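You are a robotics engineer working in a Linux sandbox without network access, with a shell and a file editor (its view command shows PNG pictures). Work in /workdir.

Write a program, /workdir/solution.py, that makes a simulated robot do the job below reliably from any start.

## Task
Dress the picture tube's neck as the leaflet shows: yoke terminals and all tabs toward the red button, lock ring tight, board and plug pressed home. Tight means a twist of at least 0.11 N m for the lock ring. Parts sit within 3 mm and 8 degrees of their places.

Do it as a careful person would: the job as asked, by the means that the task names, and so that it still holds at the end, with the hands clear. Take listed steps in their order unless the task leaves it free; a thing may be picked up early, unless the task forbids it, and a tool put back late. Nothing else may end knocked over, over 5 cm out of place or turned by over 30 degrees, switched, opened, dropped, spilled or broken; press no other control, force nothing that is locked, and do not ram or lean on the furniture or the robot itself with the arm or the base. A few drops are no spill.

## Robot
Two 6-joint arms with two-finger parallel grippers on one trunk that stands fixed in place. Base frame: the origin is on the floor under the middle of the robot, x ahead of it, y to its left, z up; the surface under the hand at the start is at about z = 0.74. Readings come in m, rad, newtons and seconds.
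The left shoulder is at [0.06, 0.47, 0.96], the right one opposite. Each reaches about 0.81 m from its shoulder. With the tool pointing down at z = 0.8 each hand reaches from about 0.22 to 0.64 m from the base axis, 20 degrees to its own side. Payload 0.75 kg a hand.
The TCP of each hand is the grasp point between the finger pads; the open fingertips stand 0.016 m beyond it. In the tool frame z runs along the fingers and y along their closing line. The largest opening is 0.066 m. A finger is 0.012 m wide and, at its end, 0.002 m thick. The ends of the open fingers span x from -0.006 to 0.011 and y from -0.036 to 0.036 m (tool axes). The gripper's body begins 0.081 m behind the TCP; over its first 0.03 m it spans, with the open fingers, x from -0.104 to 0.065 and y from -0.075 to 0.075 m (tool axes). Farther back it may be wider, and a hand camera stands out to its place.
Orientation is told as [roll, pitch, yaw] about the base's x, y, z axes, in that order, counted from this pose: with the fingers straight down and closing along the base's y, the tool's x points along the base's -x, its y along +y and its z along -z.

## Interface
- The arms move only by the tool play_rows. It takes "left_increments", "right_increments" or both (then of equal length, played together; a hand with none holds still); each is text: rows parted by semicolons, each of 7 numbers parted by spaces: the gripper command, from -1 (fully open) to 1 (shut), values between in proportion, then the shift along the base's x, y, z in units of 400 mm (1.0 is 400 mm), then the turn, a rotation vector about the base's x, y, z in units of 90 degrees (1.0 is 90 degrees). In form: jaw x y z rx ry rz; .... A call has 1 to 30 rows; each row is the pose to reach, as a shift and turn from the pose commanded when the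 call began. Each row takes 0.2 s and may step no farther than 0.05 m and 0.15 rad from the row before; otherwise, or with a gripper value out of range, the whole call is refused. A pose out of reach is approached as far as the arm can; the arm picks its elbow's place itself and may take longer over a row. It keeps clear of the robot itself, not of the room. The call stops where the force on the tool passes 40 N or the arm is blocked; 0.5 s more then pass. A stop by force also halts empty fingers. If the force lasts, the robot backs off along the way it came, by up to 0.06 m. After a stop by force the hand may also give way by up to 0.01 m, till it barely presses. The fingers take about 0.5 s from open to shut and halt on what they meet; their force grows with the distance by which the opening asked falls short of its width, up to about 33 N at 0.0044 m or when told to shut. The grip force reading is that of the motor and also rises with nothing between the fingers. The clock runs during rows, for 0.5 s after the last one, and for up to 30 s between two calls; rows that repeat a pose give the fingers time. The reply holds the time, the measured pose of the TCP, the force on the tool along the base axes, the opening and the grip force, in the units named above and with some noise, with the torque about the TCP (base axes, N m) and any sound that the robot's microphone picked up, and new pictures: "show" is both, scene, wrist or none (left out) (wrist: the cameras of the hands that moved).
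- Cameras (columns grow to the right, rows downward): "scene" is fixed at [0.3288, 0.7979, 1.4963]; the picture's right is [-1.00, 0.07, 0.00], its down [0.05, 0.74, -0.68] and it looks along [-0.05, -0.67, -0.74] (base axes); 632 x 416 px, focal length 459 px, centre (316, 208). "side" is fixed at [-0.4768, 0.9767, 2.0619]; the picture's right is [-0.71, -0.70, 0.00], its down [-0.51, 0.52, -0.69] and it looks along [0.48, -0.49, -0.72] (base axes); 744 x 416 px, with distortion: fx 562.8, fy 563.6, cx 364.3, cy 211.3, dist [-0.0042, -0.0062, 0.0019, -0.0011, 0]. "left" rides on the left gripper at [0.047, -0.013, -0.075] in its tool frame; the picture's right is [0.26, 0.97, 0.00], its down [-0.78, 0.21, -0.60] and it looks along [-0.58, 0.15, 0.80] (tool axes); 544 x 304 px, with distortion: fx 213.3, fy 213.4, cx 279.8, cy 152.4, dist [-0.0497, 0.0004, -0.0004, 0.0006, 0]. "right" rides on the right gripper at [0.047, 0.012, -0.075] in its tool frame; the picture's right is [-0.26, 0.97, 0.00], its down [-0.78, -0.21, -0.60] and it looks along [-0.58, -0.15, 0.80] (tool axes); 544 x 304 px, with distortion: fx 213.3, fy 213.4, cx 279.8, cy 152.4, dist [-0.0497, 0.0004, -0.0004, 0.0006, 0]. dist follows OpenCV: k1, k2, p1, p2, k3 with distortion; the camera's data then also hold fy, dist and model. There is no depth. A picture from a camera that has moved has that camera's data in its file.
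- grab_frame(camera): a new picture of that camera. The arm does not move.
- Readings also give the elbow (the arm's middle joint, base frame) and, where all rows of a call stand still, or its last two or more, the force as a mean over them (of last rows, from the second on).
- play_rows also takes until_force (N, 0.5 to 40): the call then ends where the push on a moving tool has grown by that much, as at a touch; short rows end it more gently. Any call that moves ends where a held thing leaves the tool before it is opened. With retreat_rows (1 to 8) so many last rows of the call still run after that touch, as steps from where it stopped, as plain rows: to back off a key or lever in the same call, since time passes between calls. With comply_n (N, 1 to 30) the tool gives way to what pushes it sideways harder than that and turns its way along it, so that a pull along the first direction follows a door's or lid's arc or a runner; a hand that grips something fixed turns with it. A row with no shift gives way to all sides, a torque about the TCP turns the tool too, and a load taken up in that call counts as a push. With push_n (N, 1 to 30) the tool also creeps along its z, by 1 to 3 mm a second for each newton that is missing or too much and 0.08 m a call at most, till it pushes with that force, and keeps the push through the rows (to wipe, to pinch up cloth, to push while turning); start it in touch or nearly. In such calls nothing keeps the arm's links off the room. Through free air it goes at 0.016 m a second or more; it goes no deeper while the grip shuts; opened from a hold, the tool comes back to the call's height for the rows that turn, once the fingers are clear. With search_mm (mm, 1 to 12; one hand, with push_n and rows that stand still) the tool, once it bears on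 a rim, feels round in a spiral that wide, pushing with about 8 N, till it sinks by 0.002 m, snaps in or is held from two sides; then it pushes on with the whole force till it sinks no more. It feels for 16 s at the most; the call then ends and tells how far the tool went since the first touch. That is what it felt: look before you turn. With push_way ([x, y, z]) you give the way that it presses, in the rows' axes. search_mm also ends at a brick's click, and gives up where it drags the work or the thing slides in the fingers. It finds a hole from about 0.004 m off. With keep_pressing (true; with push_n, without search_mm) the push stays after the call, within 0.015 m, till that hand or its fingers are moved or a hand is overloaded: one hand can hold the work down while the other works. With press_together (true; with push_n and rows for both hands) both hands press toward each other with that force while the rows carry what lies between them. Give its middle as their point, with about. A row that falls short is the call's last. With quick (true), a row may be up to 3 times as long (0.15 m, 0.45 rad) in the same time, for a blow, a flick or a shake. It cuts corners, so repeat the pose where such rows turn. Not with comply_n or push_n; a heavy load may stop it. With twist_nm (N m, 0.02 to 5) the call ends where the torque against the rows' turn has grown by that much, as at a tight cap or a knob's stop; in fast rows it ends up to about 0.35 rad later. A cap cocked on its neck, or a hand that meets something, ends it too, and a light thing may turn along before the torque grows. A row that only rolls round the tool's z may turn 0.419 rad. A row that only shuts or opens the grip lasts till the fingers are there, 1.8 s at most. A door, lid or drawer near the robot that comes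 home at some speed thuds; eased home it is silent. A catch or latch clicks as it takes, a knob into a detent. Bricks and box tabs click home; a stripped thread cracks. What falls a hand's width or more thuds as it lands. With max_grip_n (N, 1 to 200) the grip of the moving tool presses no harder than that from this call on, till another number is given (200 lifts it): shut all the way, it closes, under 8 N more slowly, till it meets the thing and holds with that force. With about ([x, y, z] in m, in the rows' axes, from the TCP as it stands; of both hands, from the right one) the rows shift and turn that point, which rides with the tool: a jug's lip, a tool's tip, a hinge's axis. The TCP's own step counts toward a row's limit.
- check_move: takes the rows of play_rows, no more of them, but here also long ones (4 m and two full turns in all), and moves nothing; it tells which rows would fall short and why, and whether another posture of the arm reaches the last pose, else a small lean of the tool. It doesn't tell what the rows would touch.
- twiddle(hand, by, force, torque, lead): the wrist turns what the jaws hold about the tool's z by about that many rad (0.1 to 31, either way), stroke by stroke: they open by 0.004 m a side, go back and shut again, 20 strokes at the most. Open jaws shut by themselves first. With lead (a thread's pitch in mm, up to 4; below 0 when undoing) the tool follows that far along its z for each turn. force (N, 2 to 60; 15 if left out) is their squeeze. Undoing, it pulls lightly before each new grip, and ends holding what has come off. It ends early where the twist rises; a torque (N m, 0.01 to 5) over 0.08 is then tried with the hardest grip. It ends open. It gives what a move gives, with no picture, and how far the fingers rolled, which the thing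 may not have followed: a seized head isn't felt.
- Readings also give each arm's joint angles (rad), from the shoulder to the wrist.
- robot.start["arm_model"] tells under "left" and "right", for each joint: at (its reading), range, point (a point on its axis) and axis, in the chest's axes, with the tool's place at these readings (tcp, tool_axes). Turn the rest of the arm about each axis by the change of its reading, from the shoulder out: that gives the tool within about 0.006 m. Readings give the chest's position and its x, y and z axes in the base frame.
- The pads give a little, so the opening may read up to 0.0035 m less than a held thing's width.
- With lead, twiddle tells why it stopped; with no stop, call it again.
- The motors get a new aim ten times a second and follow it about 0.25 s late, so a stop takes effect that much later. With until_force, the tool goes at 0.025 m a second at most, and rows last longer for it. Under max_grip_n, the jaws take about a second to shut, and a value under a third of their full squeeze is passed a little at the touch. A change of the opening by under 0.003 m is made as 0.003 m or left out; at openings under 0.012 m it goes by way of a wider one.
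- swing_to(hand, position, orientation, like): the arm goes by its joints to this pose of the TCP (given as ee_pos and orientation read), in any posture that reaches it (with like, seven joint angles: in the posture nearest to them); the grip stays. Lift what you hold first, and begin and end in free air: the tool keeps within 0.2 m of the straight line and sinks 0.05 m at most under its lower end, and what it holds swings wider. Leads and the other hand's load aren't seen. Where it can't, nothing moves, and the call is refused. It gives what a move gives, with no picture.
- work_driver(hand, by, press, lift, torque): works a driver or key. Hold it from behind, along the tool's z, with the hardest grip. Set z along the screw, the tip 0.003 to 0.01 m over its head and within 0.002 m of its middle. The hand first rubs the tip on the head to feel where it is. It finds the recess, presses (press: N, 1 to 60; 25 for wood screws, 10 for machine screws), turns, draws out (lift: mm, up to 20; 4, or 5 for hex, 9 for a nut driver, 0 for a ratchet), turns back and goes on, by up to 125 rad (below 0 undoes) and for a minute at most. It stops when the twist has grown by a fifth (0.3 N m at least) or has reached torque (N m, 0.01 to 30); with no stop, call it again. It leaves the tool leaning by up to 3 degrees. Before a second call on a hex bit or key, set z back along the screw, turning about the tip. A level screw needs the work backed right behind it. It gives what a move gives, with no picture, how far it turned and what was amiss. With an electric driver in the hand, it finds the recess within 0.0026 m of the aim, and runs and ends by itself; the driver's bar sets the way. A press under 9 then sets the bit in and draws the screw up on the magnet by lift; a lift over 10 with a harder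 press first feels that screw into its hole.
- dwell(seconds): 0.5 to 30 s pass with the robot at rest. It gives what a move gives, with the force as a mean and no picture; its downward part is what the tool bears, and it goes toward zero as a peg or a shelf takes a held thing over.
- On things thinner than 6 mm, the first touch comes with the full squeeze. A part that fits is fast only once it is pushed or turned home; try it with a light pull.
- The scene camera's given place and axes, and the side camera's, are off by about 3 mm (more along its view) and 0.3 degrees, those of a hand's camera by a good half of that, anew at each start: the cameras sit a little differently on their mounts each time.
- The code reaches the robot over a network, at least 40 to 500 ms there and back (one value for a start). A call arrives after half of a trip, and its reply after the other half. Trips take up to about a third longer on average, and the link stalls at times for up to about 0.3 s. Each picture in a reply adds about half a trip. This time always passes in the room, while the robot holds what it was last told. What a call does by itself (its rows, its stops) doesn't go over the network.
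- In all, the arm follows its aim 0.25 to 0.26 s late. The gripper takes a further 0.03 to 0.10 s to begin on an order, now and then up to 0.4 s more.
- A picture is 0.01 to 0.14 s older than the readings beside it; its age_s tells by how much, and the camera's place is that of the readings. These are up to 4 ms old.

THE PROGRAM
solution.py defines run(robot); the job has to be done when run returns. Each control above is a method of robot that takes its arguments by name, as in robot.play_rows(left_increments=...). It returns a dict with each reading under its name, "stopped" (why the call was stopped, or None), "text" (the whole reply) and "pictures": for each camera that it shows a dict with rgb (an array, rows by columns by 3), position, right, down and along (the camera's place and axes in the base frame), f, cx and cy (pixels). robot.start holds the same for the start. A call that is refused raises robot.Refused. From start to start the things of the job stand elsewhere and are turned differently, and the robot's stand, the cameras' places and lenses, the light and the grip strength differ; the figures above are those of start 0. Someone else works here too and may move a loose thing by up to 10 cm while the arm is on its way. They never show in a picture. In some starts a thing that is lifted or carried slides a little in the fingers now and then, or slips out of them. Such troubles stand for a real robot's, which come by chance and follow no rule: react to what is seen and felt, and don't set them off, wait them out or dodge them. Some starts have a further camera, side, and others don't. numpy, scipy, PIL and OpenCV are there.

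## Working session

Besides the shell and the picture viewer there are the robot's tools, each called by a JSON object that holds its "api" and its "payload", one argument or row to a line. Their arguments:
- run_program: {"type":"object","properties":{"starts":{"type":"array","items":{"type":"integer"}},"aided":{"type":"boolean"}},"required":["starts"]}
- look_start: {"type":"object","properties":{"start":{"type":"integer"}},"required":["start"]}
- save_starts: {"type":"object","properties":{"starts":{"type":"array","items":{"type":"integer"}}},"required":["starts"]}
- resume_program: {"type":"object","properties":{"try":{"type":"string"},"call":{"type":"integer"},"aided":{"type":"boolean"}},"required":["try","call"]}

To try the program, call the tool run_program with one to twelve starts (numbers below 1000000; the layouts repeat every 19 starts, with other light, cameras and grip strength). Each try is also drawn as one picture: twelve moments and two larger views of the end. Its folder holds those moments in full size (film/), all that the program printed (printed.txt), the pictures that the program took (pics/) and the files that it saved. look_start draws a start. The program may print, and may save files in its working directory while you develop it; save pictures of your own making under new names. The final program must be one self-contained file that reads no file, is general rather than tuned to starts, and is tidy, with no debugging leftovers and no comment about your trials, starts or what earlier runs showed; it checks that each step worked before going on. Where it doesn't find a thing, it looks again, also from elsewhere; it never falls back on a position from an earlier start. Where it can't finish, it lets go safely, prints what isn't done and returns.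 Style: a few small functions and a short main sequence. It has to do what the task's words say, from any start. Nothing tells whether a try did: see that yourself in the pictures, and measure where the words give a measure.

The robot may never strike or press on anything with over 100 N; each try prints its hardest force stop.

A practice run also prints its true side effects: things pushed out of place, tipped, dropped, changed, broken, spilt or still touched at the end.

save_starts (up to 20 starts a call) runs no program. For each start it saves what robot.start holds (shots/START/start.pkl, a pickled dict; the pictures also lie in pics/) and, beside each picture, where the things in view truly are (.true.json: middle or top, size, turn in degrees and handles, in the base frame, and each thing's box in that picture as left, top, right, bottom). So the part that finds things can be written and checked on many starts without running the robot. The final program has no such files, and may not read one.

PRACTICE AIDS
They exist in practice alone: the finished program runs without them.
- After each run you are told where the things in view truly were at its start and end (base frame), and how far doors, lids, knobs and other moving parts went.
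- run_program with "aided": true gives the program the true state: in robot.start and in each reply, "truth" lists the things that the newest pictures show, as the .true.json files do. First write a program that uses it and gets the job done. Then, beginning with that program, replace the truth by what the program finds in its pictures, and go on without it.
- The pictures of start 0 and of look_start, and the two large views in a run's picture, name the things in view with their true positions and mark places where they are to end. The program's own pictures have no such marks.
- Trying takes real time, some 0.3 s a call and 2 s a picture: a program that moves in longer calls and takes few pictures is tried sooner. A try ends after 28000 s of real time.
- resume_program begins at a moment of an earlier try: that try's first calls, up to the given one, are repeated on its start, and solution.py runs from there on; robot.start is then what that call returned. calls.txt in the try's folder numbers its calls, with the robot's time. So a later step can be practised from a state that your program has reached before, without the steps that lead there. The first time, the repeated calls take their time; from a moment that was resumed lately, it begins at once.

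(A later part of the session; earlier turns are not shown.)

{"api": "look_start", "payload": {
  "start": 3
}}

```text
clock: 0.0
left_ee_pos: [0.3622, 0.208, 1.0315]
left_orientation: [0.014, 0.015, -0.005]
left_force: [0.9, -0.1, 0.4]
left_ft_torque: [-0.01, 0.03, 0.0]
left_gripper_width: 0.0659
left_gripper_force: 0.0
left_joint angles: [0.714, 0.154, 0.0, 1.471, 0.0, 1.539, 0.709]
left_elbow: [0.1389, 0.4008, 1.2469]
right_ee_pos: [0.3787, -0.1725, 0.9816]
right_orientation: [-0.014, 0.017, 0.007]
right_force: [-0.3, -0.6, 1.1]
right_ft_torque: [-0.02, 0.03, 0.0]
right_gripper_width: 0.0659
right_gripper_force: 0.0
right_joint angles: [0.75, 0.297, 0.0, 1.436, 0.003, 1.431, 0.742]
right_elbow: [0.166, -0.372, 1.2299]
chest position: [0.0001, 0.0001, 0.9599]
chest axes: [[1.0, -0.0002, 0.0], [0.0002, 1.0, 0.0], [0.0, 0.0, 1.0]]
pictures: runs/002_start3/pics/000_scene.png, runs/002_start3/pics/000_right.png, runs/002_start3/pics/000_left.png, runs/002_start3/pics/000_side.png
```

```bash
cd /workdir; python3 - <<'E'
from PIL import Image
import glob
ids=[0,1,2,3,4,6,7,9,11,12,14,15]
W=Image.new('RGB',(544*3,304*4))
for k,i in enumerate(ids):
    W.paste(Image.open(f'shots/{i}/pics/000_right.png'),(544*(k%3),304*(k//3)))
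W.save('v/a.png')
E
ls runs runs/*
```

```text
runs:
002_start3

runs/002_start3:
pics
```

View /workdir/v/a.png

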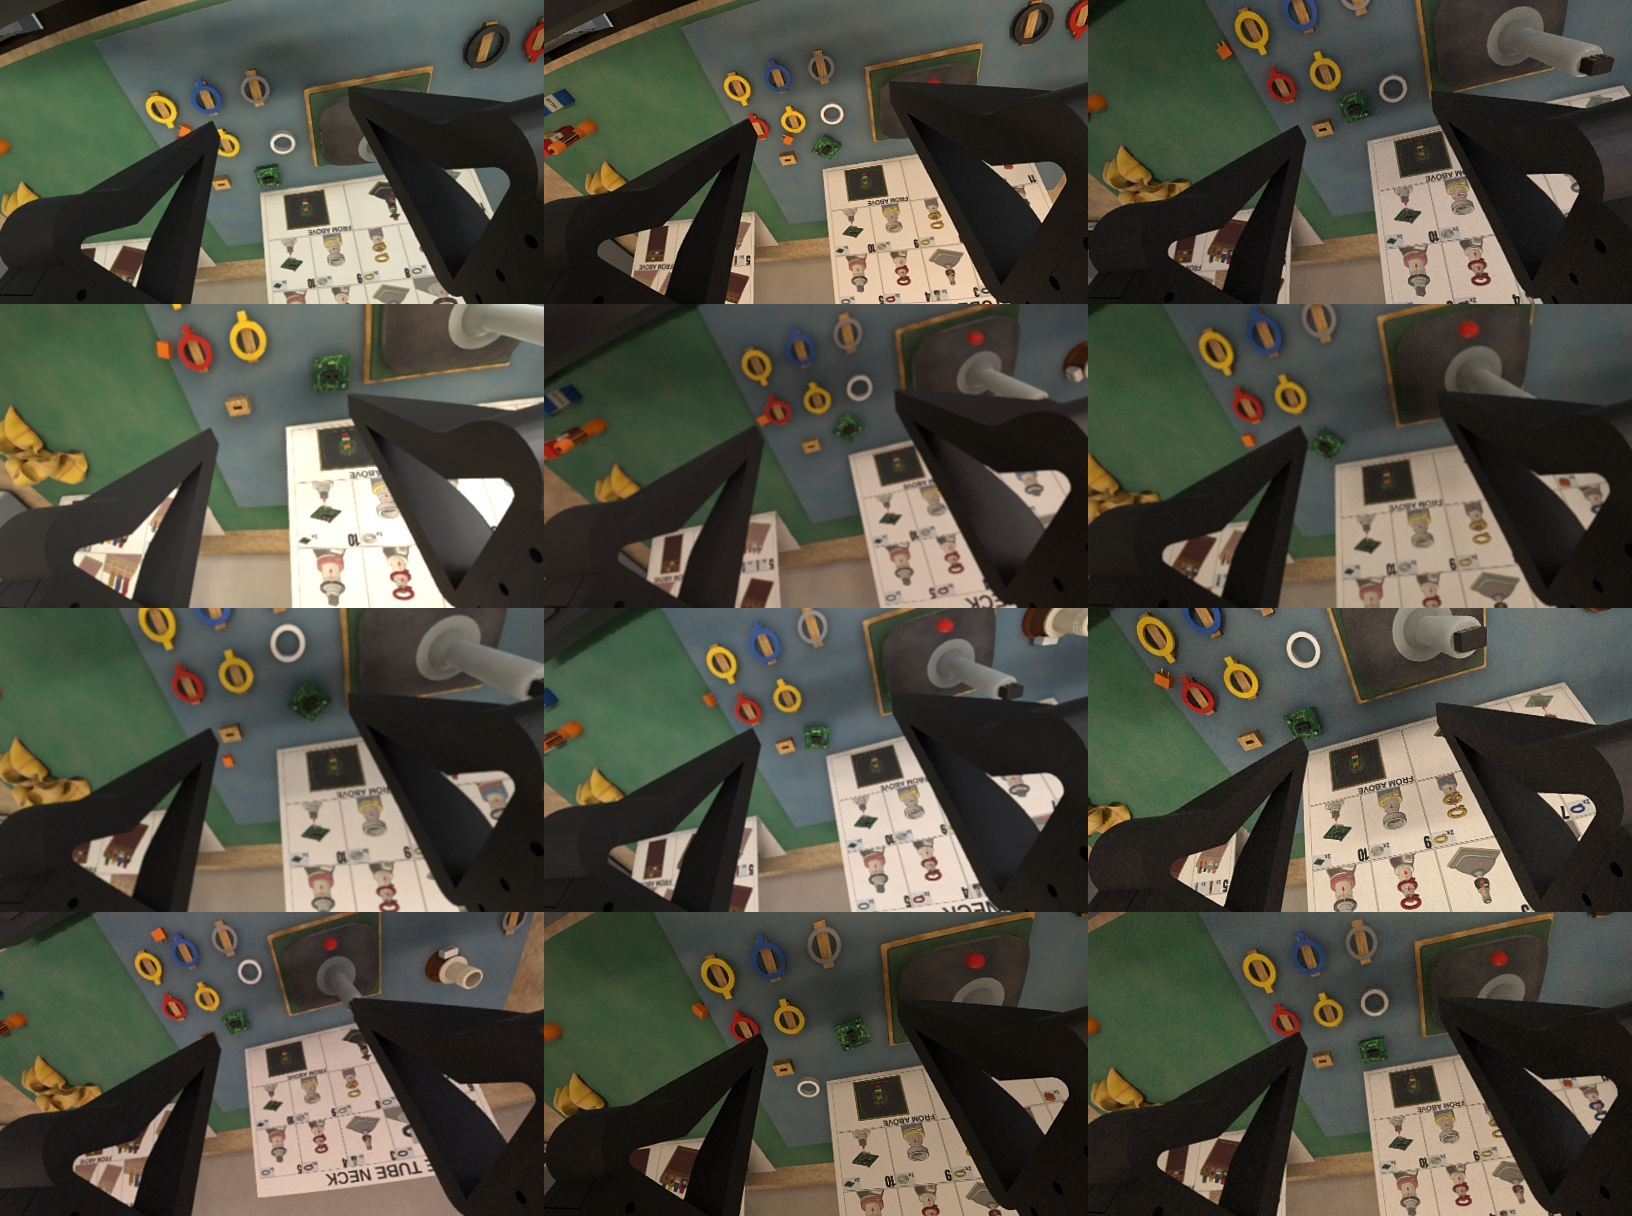

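```bash
cd /workdir; mkdir -p dev; cat > dev/base0.py <<'E'
import numpy as np, cv2, os, pickle, time
from scipy.spatial.transform import Rotation as Rot
R0=np.diag([-1.,1.,-1.])
def ori(r,p,y): return Rot.from_euler('xyz',[r,p,y]).as_matrix()@R0
def deg(*a): return np.radians(a)
class B:
    def __init__(s,robot):
        s.r=robot; s.last=robot.start; s.jaw={'left':-1.,'right':-1.}; s.log=[]
    def pose(s,h): return np.array(s.last[h+'_ee_pos']), ori(*s.last[h+'_orientation'])
    def rows(s,h,rows,**k):
        t=';'.join(' '.join(f'{v:.5f}' for v in r) for r in rows)
        s.last=s.r.play_rows(**{h+'_increments':t},**k); return s.last
    def rel(s,h,d,w=(0,0,0),step=0.03,n=None,hold=0,**k):
        d=np.array(d,float);w=np.array(w,float)
        n=n or max(1,int(np.ceil(max(np.linalg.norm(d)/step,np.linalg.norm(w)/0.12))))
        rows=[[s.jaw[h],*(d*i/n/0.4),*(w*i/n/(np.pi/2))] for i in list(range(1,n+1))+[n]*hold]
        return s.rows(h,rows,**k)
    def go(s,h,p,R,it=1,**k):
        for i in range(it):
            p0,Ra=s.pose(h)
            s.rel(h,np.array(p)-p0,Rot.from_matrix(R@Ra.T).as_rotvec(),**k)
            if s.last['stopped']: print('STOP',s.last['stopped'])
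        p0,Ra=s.pose(h)
        print(h,'err mm',np.round((p0-p)*1000,1),'deg',np.round(np.degrees(Rot.from_matrix(Ra@R.T).as_rotvec()),1),'F',s.last[h+'_force'],'t',s.last['clock'])
    def snap(s,cam,name):
        r=s.r.grab_frame(camera=cam)
        p=r['pictures'][cam]
        cv2.imwrite(f'{name}.png',p['rgb'][:,:,::-1])
        pickle.dump((r,s.last),open(f'{name}.pkl','wb'))
        return r
E
cat > dev/e1.py <<'E'
def run(robot):
    print(os.getcwd(), os.listdir('.'), os.path.exists('/workdir/dev'))
    b=B(robot)
    h='right'
    b.go('left',(0.35,0.35,1.1),ori(0,0,0))
    print(b.last['text'])
    k=0
    for z,x in((1.03,0.50),(0.97,0.47)):
        for y in (-0.14,0.0,0.14):
            b.go(h,(x,y,z),ori(0,-0.85,0.0),it=2)
            r=b.snap(h,f'leaf{k}');k+=1
    print(r['text']); print(r.keys())
    b.go(h,(0.45,-0.13,0.97),ori(0,-0.85,0.0))
    b.go(h,(0.44,-0.13,0.86),ori(0,-0.85,0.0),it=2);r=b.snap(h,f'leaf{k}');k+=1
    b.go(h,(0.45,-0.13,1.05),ori(0,-0.85,0.0))
    b.go(h,(0.35,-0.3,1.05),ori(0,0,0.0))
    h='left'
    b.go(h,(0.45,0.13,0.97),ori(0,-0.85,0.0))
    b.go(h,(0.44,0.13,0.88),ori(0,-0.85,0.0),it=2);r=b.snap(h,f'leaf{k}');k+=1
E
cat dev/base0.py dev/e1.py > solution.py
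```

```text
(no output)
```

{"api": "run_program", "payload": {
  "starts": [3],
  "aided": true
}}

```text
start 3: the program ran to its end; ended at 34 s after 29 calls; force stops 0; side effects: none; picture: runs/003_start3/film.png
truly, at the start (base frame, m): rubber cushion middle [0.285, 0.16, 0.759], turned -90.0 degrees; deflection yoke middle [0.41, 0.233, 0.791], turned -5.0 degrees; magnet ring middle [0.365, -0.31, 0.758], turned -90.0 degrees; magnet ring middle [0.29, 0.24, 0.758], turned 90.0 degrees; spacer ring middle [0.37, 0.315, 0.757], turned -90.0 degrees; magnet ring middle [0.28, -0.235, 0.758], turned -90.0 degrees; magnet ring middle [0.28, 0.315, 0.758], turned -90.0 degrees; spacer ring middle [0.285, -0.16, 0.757], turned -90.0 degrees; magnet ring middle [0.29, -0.31, 0.758], turned 90.0 degrees; magnet ring middle [0.365, -0.235, 0.758], turned -90.0 degrees; lock ring middle [0.253, -0.091, 0.754], turned -146.0 degrees; neck board middle [0.428, -0.135, 0.76], turned -94.0 degrees; spark gap plug middle [0.356, -0.357, 0.754], turned 158.0 degrees; picture tube middle [0.375, 0.0, 0.841], turned -90.0 degrees; tube job board middle [0.44, 0.0, 0.752], turned -90.0 degrees; tube leaflet middle [0.601, 0.0, 0.881], turned -90.0 degrees
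truly, at the end (base frame, m): rubber cushion middle [0.285, 0.16, 0.759], turned -90.0 degrees; deflection yoke middle [0.41, 0.233, 0.791], turned -5.0 degrees; magnet ring middle [0.365, -0.31, 0.758], turned -90.0 degrees; magnet ring middle [0.29, 0.24, 0.758], turned 90.0 degrees; spacer ring middle [0.37, 0.315, 0.757], turned -90.0 degrees; magnet ring middle [0.28, -0.235, 0.758], turned -90.0 degrees; magnet ring middle [0.28, 0.315, 0.758], turned -90.0 degrees; spacer ring middle [0.285, -0.16, 0.757], turned -90.0 degrees; magnet ring middle [0.29, -0.31, 0.758], turned 90.0 degrees; magnet ring middle [0.365, -0.235, 0.758], turned -90.0 degrees; lock ring middle [0.253, -0.091, 0.754], turned -146.0 degrees; neck board middle [0.428, -0.135, 0.76], turned -94.0 degrees; spark gap plug middle [0.356, -0.357, 0.754], turned 158.0 degrees; picture tube middle [0.375, 0.0, 0.841], turned -90.0 degrees; tube job board middle [0.44, 0.0, 0.752], turned -90.0 degrees; tube leaflet middle [0.601, 0.0, 0.881], turned -90.0 degrees
/workdir/runs/003_start3 ['.link', 'solution.py', 'printed.txt', 'pics'] True
left err mm [ 3.1 -1.3  0.6] deg [-0.3  0.1  0.2] F [6.2, -3.1, 3.5] t 1.8
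clock: 1.8
left_ee_pos: [0.3531, 0.3487, 1.1006]
left_orientation: [-0.005, 0.002, 0.003]
left_force: [6.2, -3.1, 3.5]
left_ft_torque: [0.02, -0.07, 0.12]
left_gripper_width: 0.0659
left_gripper_force: 0.1
left_joint angles: [0.389, -0.134, 0.0, 1.587, 0.005, 1.688, 0.391]
left_elbow: [0.0781, 0.463, 1.265]
right_ee_pos: [0.3782, -0.1727, 0.9817]
right_orientation: [-0.014, 0.021, 0.007]
right_force: [-3.1, -2.9, -1.3]
right_ft_torque: [-0.02, -0.1, -0.01]
right_gripper_width: 0.0659
right_gripper_force: 0.0
right_joint angles: [0.75, 0.297, 0.0, 1.436, 0.003, 1.435, 0.742]
right_elbow: [0.166, -0.372, 1.2299]
left joints allow a turn about the tool's z of: [3.316, -2.618]
chest position: [0.0001, 0.0001, 0.9599]
chest axes: [[1.0, 0.0, 0.0], [0.0, 1.0, 0.0], [0.0, 0.0, 1.0]]
right err mm [ 0.9 -1.  -2.4] deg [-0.2 -0.   0.3] F [2.6, 1.4, 2.9] t 5.2
right err mm [-1.9  3.1 -2.7] deg [-0.1 -0.   0.3] F [-6.3, -9.4, -2.3] t 8.1
right err mm [   3.5 -121.1  -11.3] deg [-1.3  0.6  0.1] F [-2.4, -5.1, -1.9] t 10.2
right err mm [-2.2 -1.1  0.2] deg [ 0.3 -0.1  0.3] F [4.1, 6.2, -0.3] t 13.4
right err mm [ 2.  -0.7 -0.1] deg [-0.  -0.1 -0.2] F [-5.9, -12.6, -1.3] t 16.3
right err mm [  0.7 -82.   -9.6] deg [-1.   0.4  0.3] F [0.1, 0.6, -0.2] t 18.9
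taken
dict_keys(['stopped', 'text', 'taken', 'truth', 'pictures'])
right err mm [-2.   2.3  2.8] deg [ 0.3 -0.  -0.1] F [5.3, 8.2, -2.1] t 21.4
right err mm [-2.6 -4.1 -6.3] deg [-0.7  0.3  0.2] F [-3.9, -6.4, 2.6] t 23.8
right err mm [ -0.5   8.6 -14. ] deg [-1.4  0.6  0.4] F [0.0, 0.6, -4.0] t 26.2
right err mm [ 3.6  0.7 15.2] deg [ 0.7 -0.9 -1.9] F [6.4, 3.9, 3.2] t 28.3
left err mm [-3.3  5.4 -1.6] deg [ 0.9  0.4 -0.2] F [-4.4, 6.0, -0.3] t 31.0
left err mm [ 0.1 -0.1 -1.3] deg [ 0.1 -0.3 -0. ] F [2.4, -3.0, 1.9] t 33.2
```

```bash
cd /workdir; cat > tools/mont.py <<'E'
import sys
from PIL import Image, ImageDraw
# mont.py cols scale [r] files...
a=sys.argv[1:]; cols=int(a[0]); s=float(a[1]); a=a[2:]
rot=a[0]=='r'
if rot:a=a[1:]
crop=None
if ',' in a[0]: crop=tuple(map(int,a[0].split(','))); a=a[1:]
ims=[]
for f in a:
    im=Image.open(f).convert('RGB')
    if crop: im=im.crop(crop)
    if rot: im=im.rotate(180)
    im=im.resize((int(im.width*s),int(im.height*s)),Image.BICUBIC)
    ImageDraw.Draw(im).text((3,3),f.split('/')[-1][:-4],fill=(0,255,255))
    ims.append(im)
w=max(i.width for i in ims);h=max(i.height for i in ims)
W=Image.new('RGB',(w*cols,h*((len(ims)+cols-1)//cols)))
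for k,i in enumerate(ims): W.paste(i,(w*(k%cols),h*(k//cols)))
W.save('/workdir/v/a.png')
E
cd runs/003_start3; python3 ../../tools/mont.py 2 1.7 r leaf1.png leaf0.png leaf4.png leaf3.png leaf7.png leaf6.png
```

```text
(no output)
```

View /workdir/v/a.png

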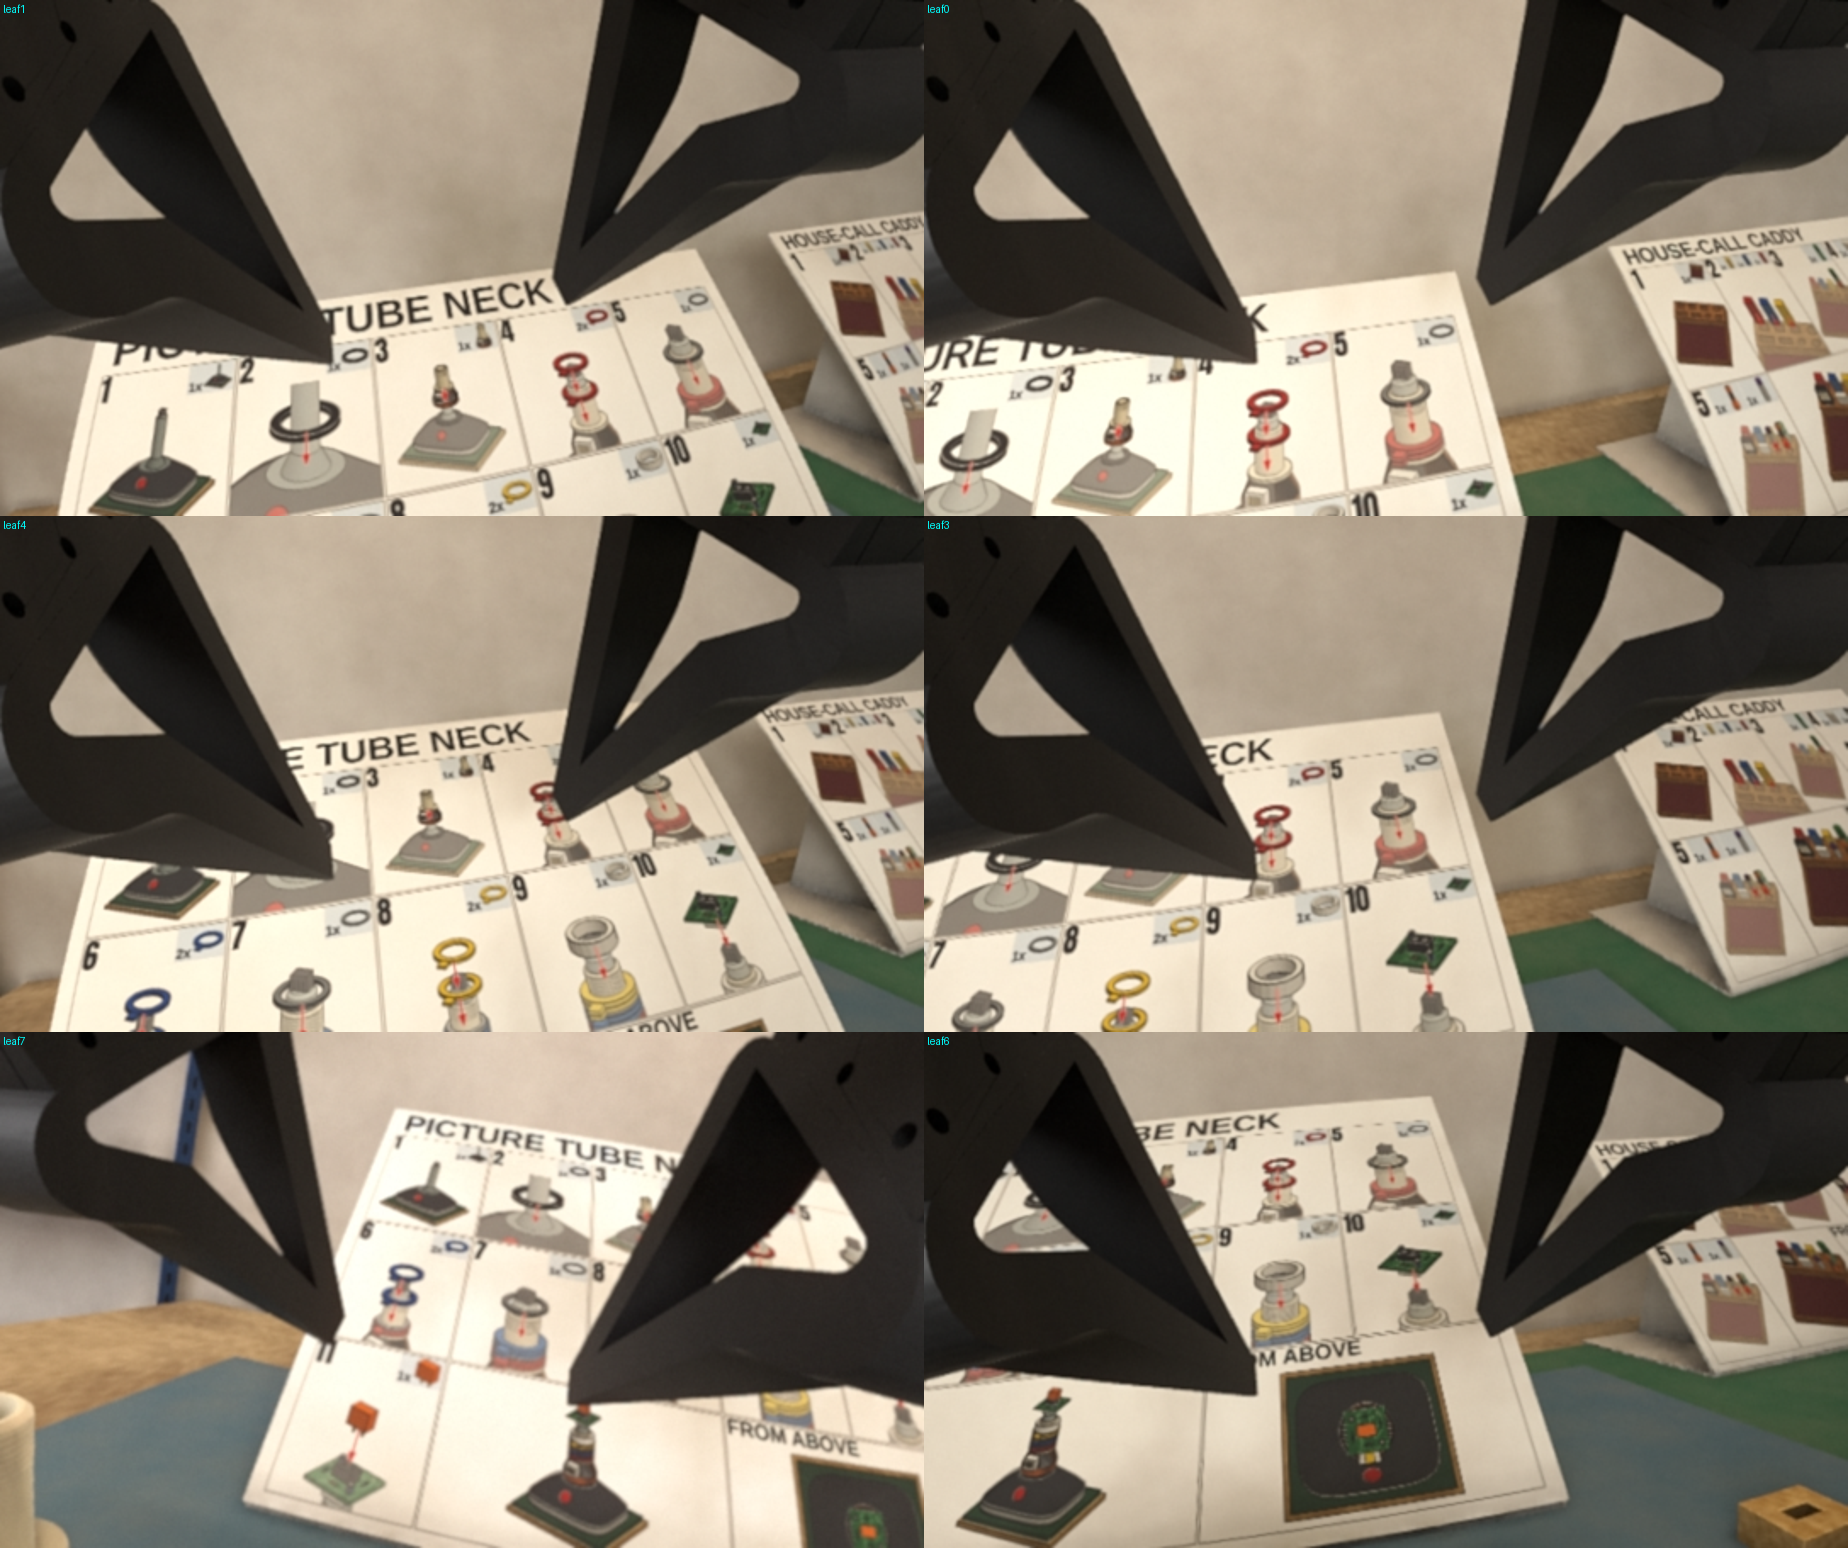

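```bash
cd /workdir; cat >> dev/base0.py <<'E'
def thing(b,name,k=0): return [t for t in b.r.start['truth'] if t['name']==name][k] if isinstance(b.r.start['truth'],list) else [t for t in b.r.start['truth']['things'] if t['name']==name][k]
def view(b,h,pt,R,off,name,it=2):
    # put the point at tool-frame offset off
    p=np.array(pt)-R@np.array(off)
    b.go(h,p,R,it=it); b.snap(h,name)
def rz(a): return Rot.from_euler('z',a).as_matrix()
def tilt(yaw,pitch): return rz(yaw)@ori(0,pitch,0)
E
cat > dev/e2.py <<'E'
def run(robot):
    b=B(robot)
    print(type(robot.start['truth']))
    h='right'
    top=np.array([0.425,0.1,0.934])
    b.go('left',(0.35,0.42,1.05),ori(0,0,0))
    view(b,h,top,tilt(0,0),(0.02,0.0,0.025),'top0')
    view(b,h,top,tilt(0,0),(0.04,0.01,0.02),'top1')
    view(b,h,top,tilt(0,-0.8),(0.04,0.01,0.0),'top2')
    b.go(h,(0.40,0.05,1.0),tilt(0.8,-0.4))
    view(b,h,top,tilt(1.3,-0.8),(0.04,0.01,0.0),'top3')
    b.go(h,(0.42,0.0,1.0),tilt(0.8,-0.4))
    b.go(h,(0.42,-0.12,0.95),tilt(0,0))
    brd=np.array([0.505,-0.08,0.765])
    view(b,h,brd,tilt(0,0),(0.0,0.0,0.045),'brd0')
    view(b,h,brd,tilt(0,0.5),(0.0,0.0,0.04),'brd1')
    b.go(h,(0.46,-0.12,0.88),tilt(0.8,-0.4))
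    view(b,h,brd,tilt(1.3,-0.6),(0.0,0.0,0.05),'brd2')
    b.go(h,(0.42,-0.12,0.9),tilt(0,0))
    view(b,h,(0.42,-0.06,0.76),tilt(0,0),(0.0,0.0,0.03),'lock0')
    view(b,h,(0.498,-0.247,0.76),tilt(0,0),(0.0,0.0,0.03),'plug0')
    view(b,h,(0.498,-0.247,0.76),tilt(1.3,0),(0.0,0.0,0.03),'plug1')
    view(b,h,(0.498,-0.247,0.76),tilt(-1.0,0),(0.0,0.0,0.03),'plug2')
    b.go(h,(0.42,-0.2,0.85),tilt(0,0))
    view(b,h,(0.415,-0.135,0.76),tilt(0,0),(0.0,0.0,0.03),'ring0')
    view(b,h,(0.335,-0.06,0.76),tilt(0,0),(0.0,0.0,0.03),'ring1')
    h='left'
    view(b,h,(0.495,0.428,0.834),tilt(0,0),(0.0,0.0,0.03),'yoke0')
    view(b,h,(0.495,0.428,0.80),tilt(0,-0.7),(0.02,0.0,0.05),'yoke1')
    b.go(h,(0.42,0.40,0.92),tilt(0,-0.3))
    view(b,h,(0.495,0.428,0.80),tilt(1.0,-0.6),(0.02,0.0,0.05),'yoke2')
    b.go(h,(0.38,0.3,0.92),tilt(0,0))
    view(b,h,(0.335,0.26,0.76),tilt(0,0),(0.0,0.0,0.03),'cush0')
E
cat dev/base0.py dev/e2.py > solution.py
```

```text
(no output)
```

{"api": "run_program", "payload": {
  "starts": [15],
  "aided": true
}}

```text
start 15: the program ran to its end; ended at 69 s after 60 calls; force stops 0; side effects: none; picture: runs/004_start15/film.png
truly, at the start (base frame, m): rubber cushion middle [0.335, 0.26, 0.759], turned -90.0 degrees; deflection yoke middle [0.495, 0.428, 0.791], turned 145.0 degrees; magnet ring middle [0.415, -0.21, 0.758], turned -90.0 degrees; magnet ring middle [0.34, 0.34, 0.758], turned 90.0 degrees; spacer ring middle [0.42, 0.415, 0.757], turned -90.0 degrees; magnet ring middle [0.33, -0.135, 0.758], turned -90.0 degrees; magnet ring middle [0.33, 0.415, 0.758], turned -90.0 degrees; spacer ring middle [0.335, -0.06, 0.757], turned -90.0 degrees; magnet ring middle [0.34, -0.21, 0.758], turned 90.0 degrees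; magnet ring middle [0.415, -0.135, 0.758], turned -90.0 degrees; lock ring middle [0.42, -0.06, 0.754], turned -90.0 degrees; neck board middle [0.505, -0.08, 0.76], turned -90.0 degrees; spark gap plug middle [0.498, -0.247, 0.754], turned -120.0 degrees; picture tube middle [0.425, 0.1, 0.841], turned -90.0 degrees; tube job board middle [0.49, 0.1, 0.752], turned -90.0 degrees; tube leaflet middle [0.651, 0.1, 0.881], turned -90.0 degrees
truly, at the end (base frame, m): rubber cushion middle [0.335, 0.26, 0.759], turned -90.0 degrees; deflection yoke middle [0.495, 0.428, 0.791], turned 145.0 degrees; magnet ring middle [0.415, -0.21, 0.758], turned -90.0 degrees; magnet ring middle [0.34, 0.34, 0.758], turned 90.0 degrees; spacer ring middle [0.42, 0.415, 0.757], turned -90.0 degrees; magnet ring middle [0.33, -0.135, 0.758], turned -90.0 degrees; magnet ring middle [0.33, 0.415, 0.758], turned -90.0 degrees; spacer ring middle [0.335, -0.06, 0.757], turned -90.0 degrees; magnet ring middle [0.34, -0.21, 0.758], turned 90.0 degrees; magnet ring middle [0.415, -0.135, 0.758], turned -90.0 degrees; lock ring middle [0.42, -0.06, 0.754], turned -90.0 degrees; neck board middle [0.505, -0.08, 0.76], turned -90.0 degrees; spark gap plug middle [0.498, -0.247, 0.754], turned -120.0 degrees; picture tube middle [0.425, 0.1, 0.841], turned -90.0 degrees; tube job board middle [0.49, 0.1, 0.752], turned -90.0 degrees; tube leaflet middle [0.651, 0.1, 0.881], turned -90.0 degrees
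<class 'list'>
left err mm [3.5 0.4 1.8] deg [-0.2  0.  -0.1] F [5.8, -1.2, 1.8] t 1.6
right err mm [ -66.6 -111.7   26.2] deg [-0.9  0.8  0.3] F [1.4, 1.2, 0.2] t 3.8
right err mm [ -86.7 -102.    31.9] deg [-0.9  0.8  0.3] F [-2.3, -4.1, -0.2] t 5.7
right err mm [-62.7 -85.4  16.9] deg [-0.6 38.3 -0. ] F [-1.4, -4.2, 0.8] t 7.7
right err mm [ -1.6   2.9 -12.2] deg [-0.   1.6  0.2] F [10.6, 18.4, 3.7] t 10.1
right err mm [ 0.6 -0.1  0.4] deg [ 0.1 -0.   0.5] F [-10.2, -13.8, -2.2] t 12.9
right err mm [ 7.9  2.1 -7.1] deg [-0.8 -0.4 -0.1] F [9.2, 11.0, 0.6] t 15.2
right err mm [-3.4  0.9  6.1] deg [-1.3 -1.2  0.6] F [6.6, 7.9, -0.2] t 17.4
right err mm [0.5 1.8 0.1] deg [-0.   0.1  0.1] F [-14.2, -11.1, 0.8] t 20.1
right err mm [-19.5  -0.6   0.7] deg [  0.  -23.9   0.1] F [-4.5, -2.3, -1.7] t 22.2
right err mm [2.3 0.9 0.6] deg [0.7 1.4 0.7] F [7.4, 7.6, -2.2] t 24.7
right err mm [ 3.3 -4.1  0.1] deg [ 0.2  0.  -0.3] F [-7.0, -5.1, 2.2] t 27.2
right err mm [ 3.6  2.2 -0.4] deg [-1.7 -0.   1. ] F [-7.5, -7.9, -0.3] t 30.5
right err mm [-0.6  1.5  0.3] deg [ 0.2 -0.2 -0.6] F [-6.7, -7.9, 1.5] t 32.9
right err mm [-1.   2.  -0.3] deg [-0.   0.2  0.6] F [7.7, 4.4, -4.4] t 36.0
right err mm [ 6.6 -2.9  4.1] deg [ 0.3 -0.7  0.2] F [4.9, 1.9, -0.9] t 39.9
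right err mm [ 0.1  4.3 -2.7] deg [ 0.1  0.1 -0.1] F [5.4, 3.8, 0.6] t 45.6
right err mm [ 3.1 -2.4 -5. ] deg [ 0.5  1.3 -0.6] F [7.8, 5.1, -2.5] t 48.4
right err mm [ 0.2  0.7 -0.9] deg [-0.2 -0.2 -0. ] F [-6.1, -6.5, 1.6] t 50.5
right err mm [-0.1  1.1 -0.1] deg [0.  0.1 0. ] F [-5.3, -7.0, 1.4] t 52.9
left err mm [ 0.2  0.7 -0.5] deg [ 0.2 -0.3  0.2] F [-7.8, 0.4, 0.2] t 56.2
left err mm [3.4 3.8 0.2] deg [-0.   1.9  0.4] F [6.4, -0.6, -3.0] t 59.5
left err mm [ 59.1  30.4 -67.6] deg [  0.2 -20.6  -0.2] F [5.6, 0.2, -3.7] t 60.5
left err mm [-0.1 -2.3  0.1] deg [0.2 0.1 0.2] F [-6.2, 1.7, 1.4] t 63.9
left err mm [ 3.2  3.8 -6.3] deg [0.1 1.5 1.2] F [0.1, -1.3, -4.4] t 66.7
left err mm [-0.8 -0.1 -1.9] deg [-0.1 -0.   0.1] F [0.8, 1.5, 2.3] t 69.2
```

```bash
cd /workdir/runs/004_start15; python3 ../../tools/mont.py 3 2 r 130,0,440,220 top3.png brd0.png brd1.png brd2.png lock0.png plug0.png plug1.png plug2.png ring0.png ring1.png yoke0.png cush0.png
```

```text
(no output)
```

View /workdir/v/a.png

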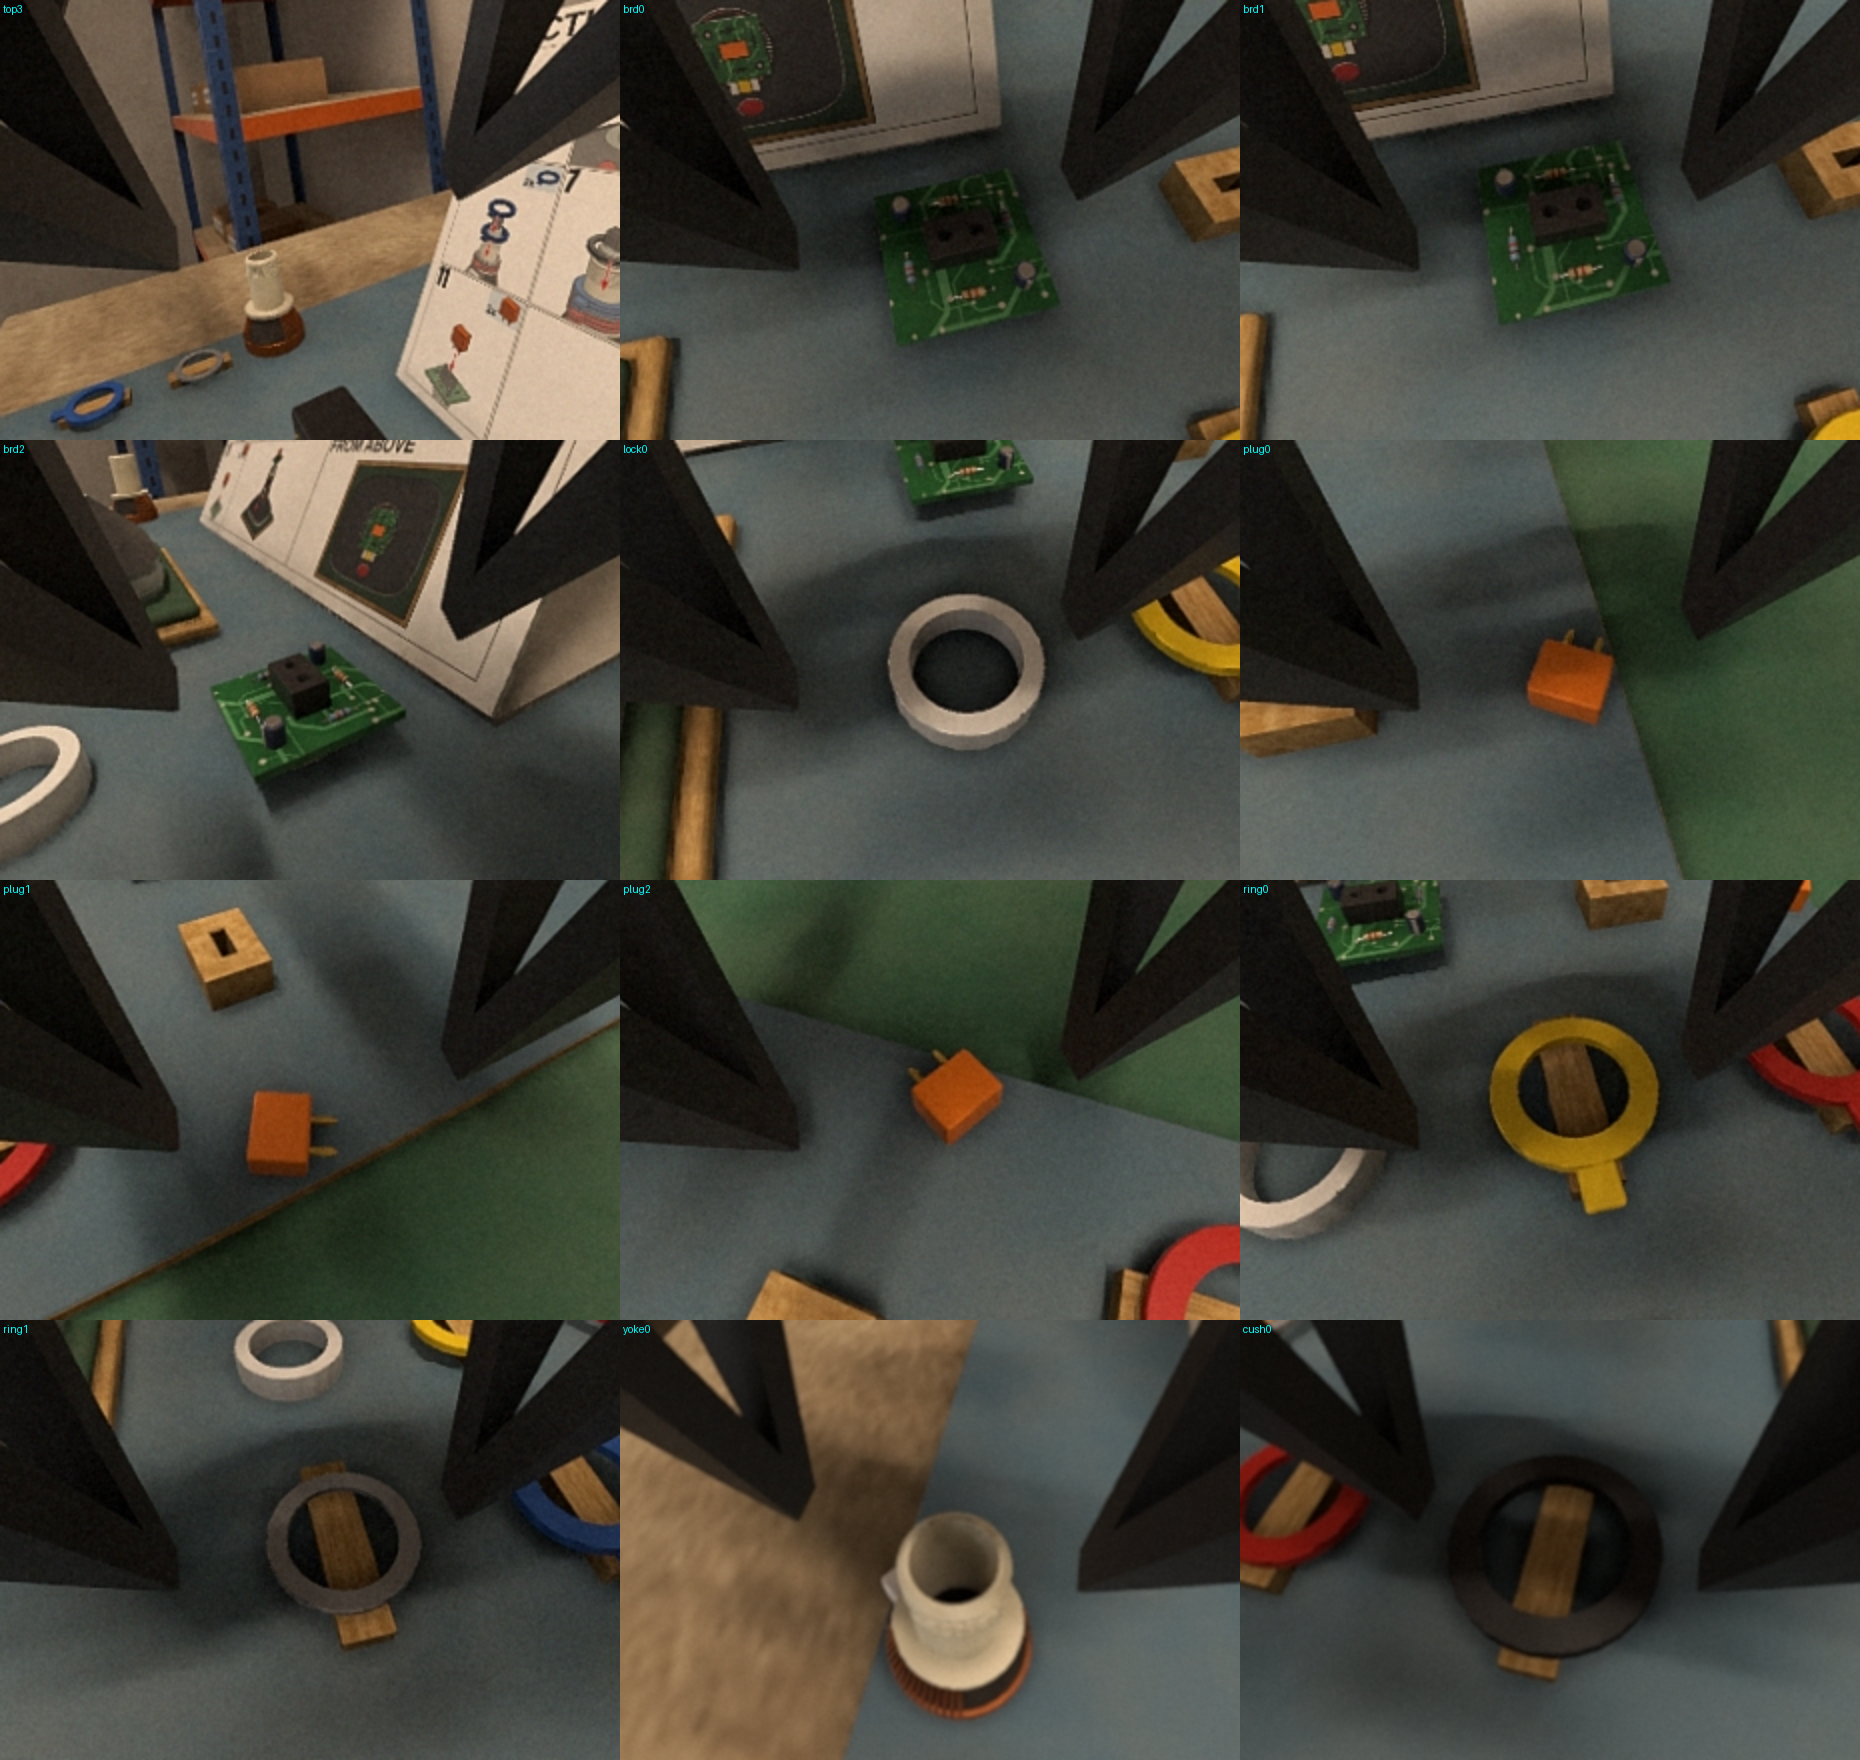

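```bash
cd /workdir/runs/004_start15; python3 ../../tools/mont.py 2 1.5 r yoke1.png yoke2.png top1.png top3.png
```

```text
(no output)
```

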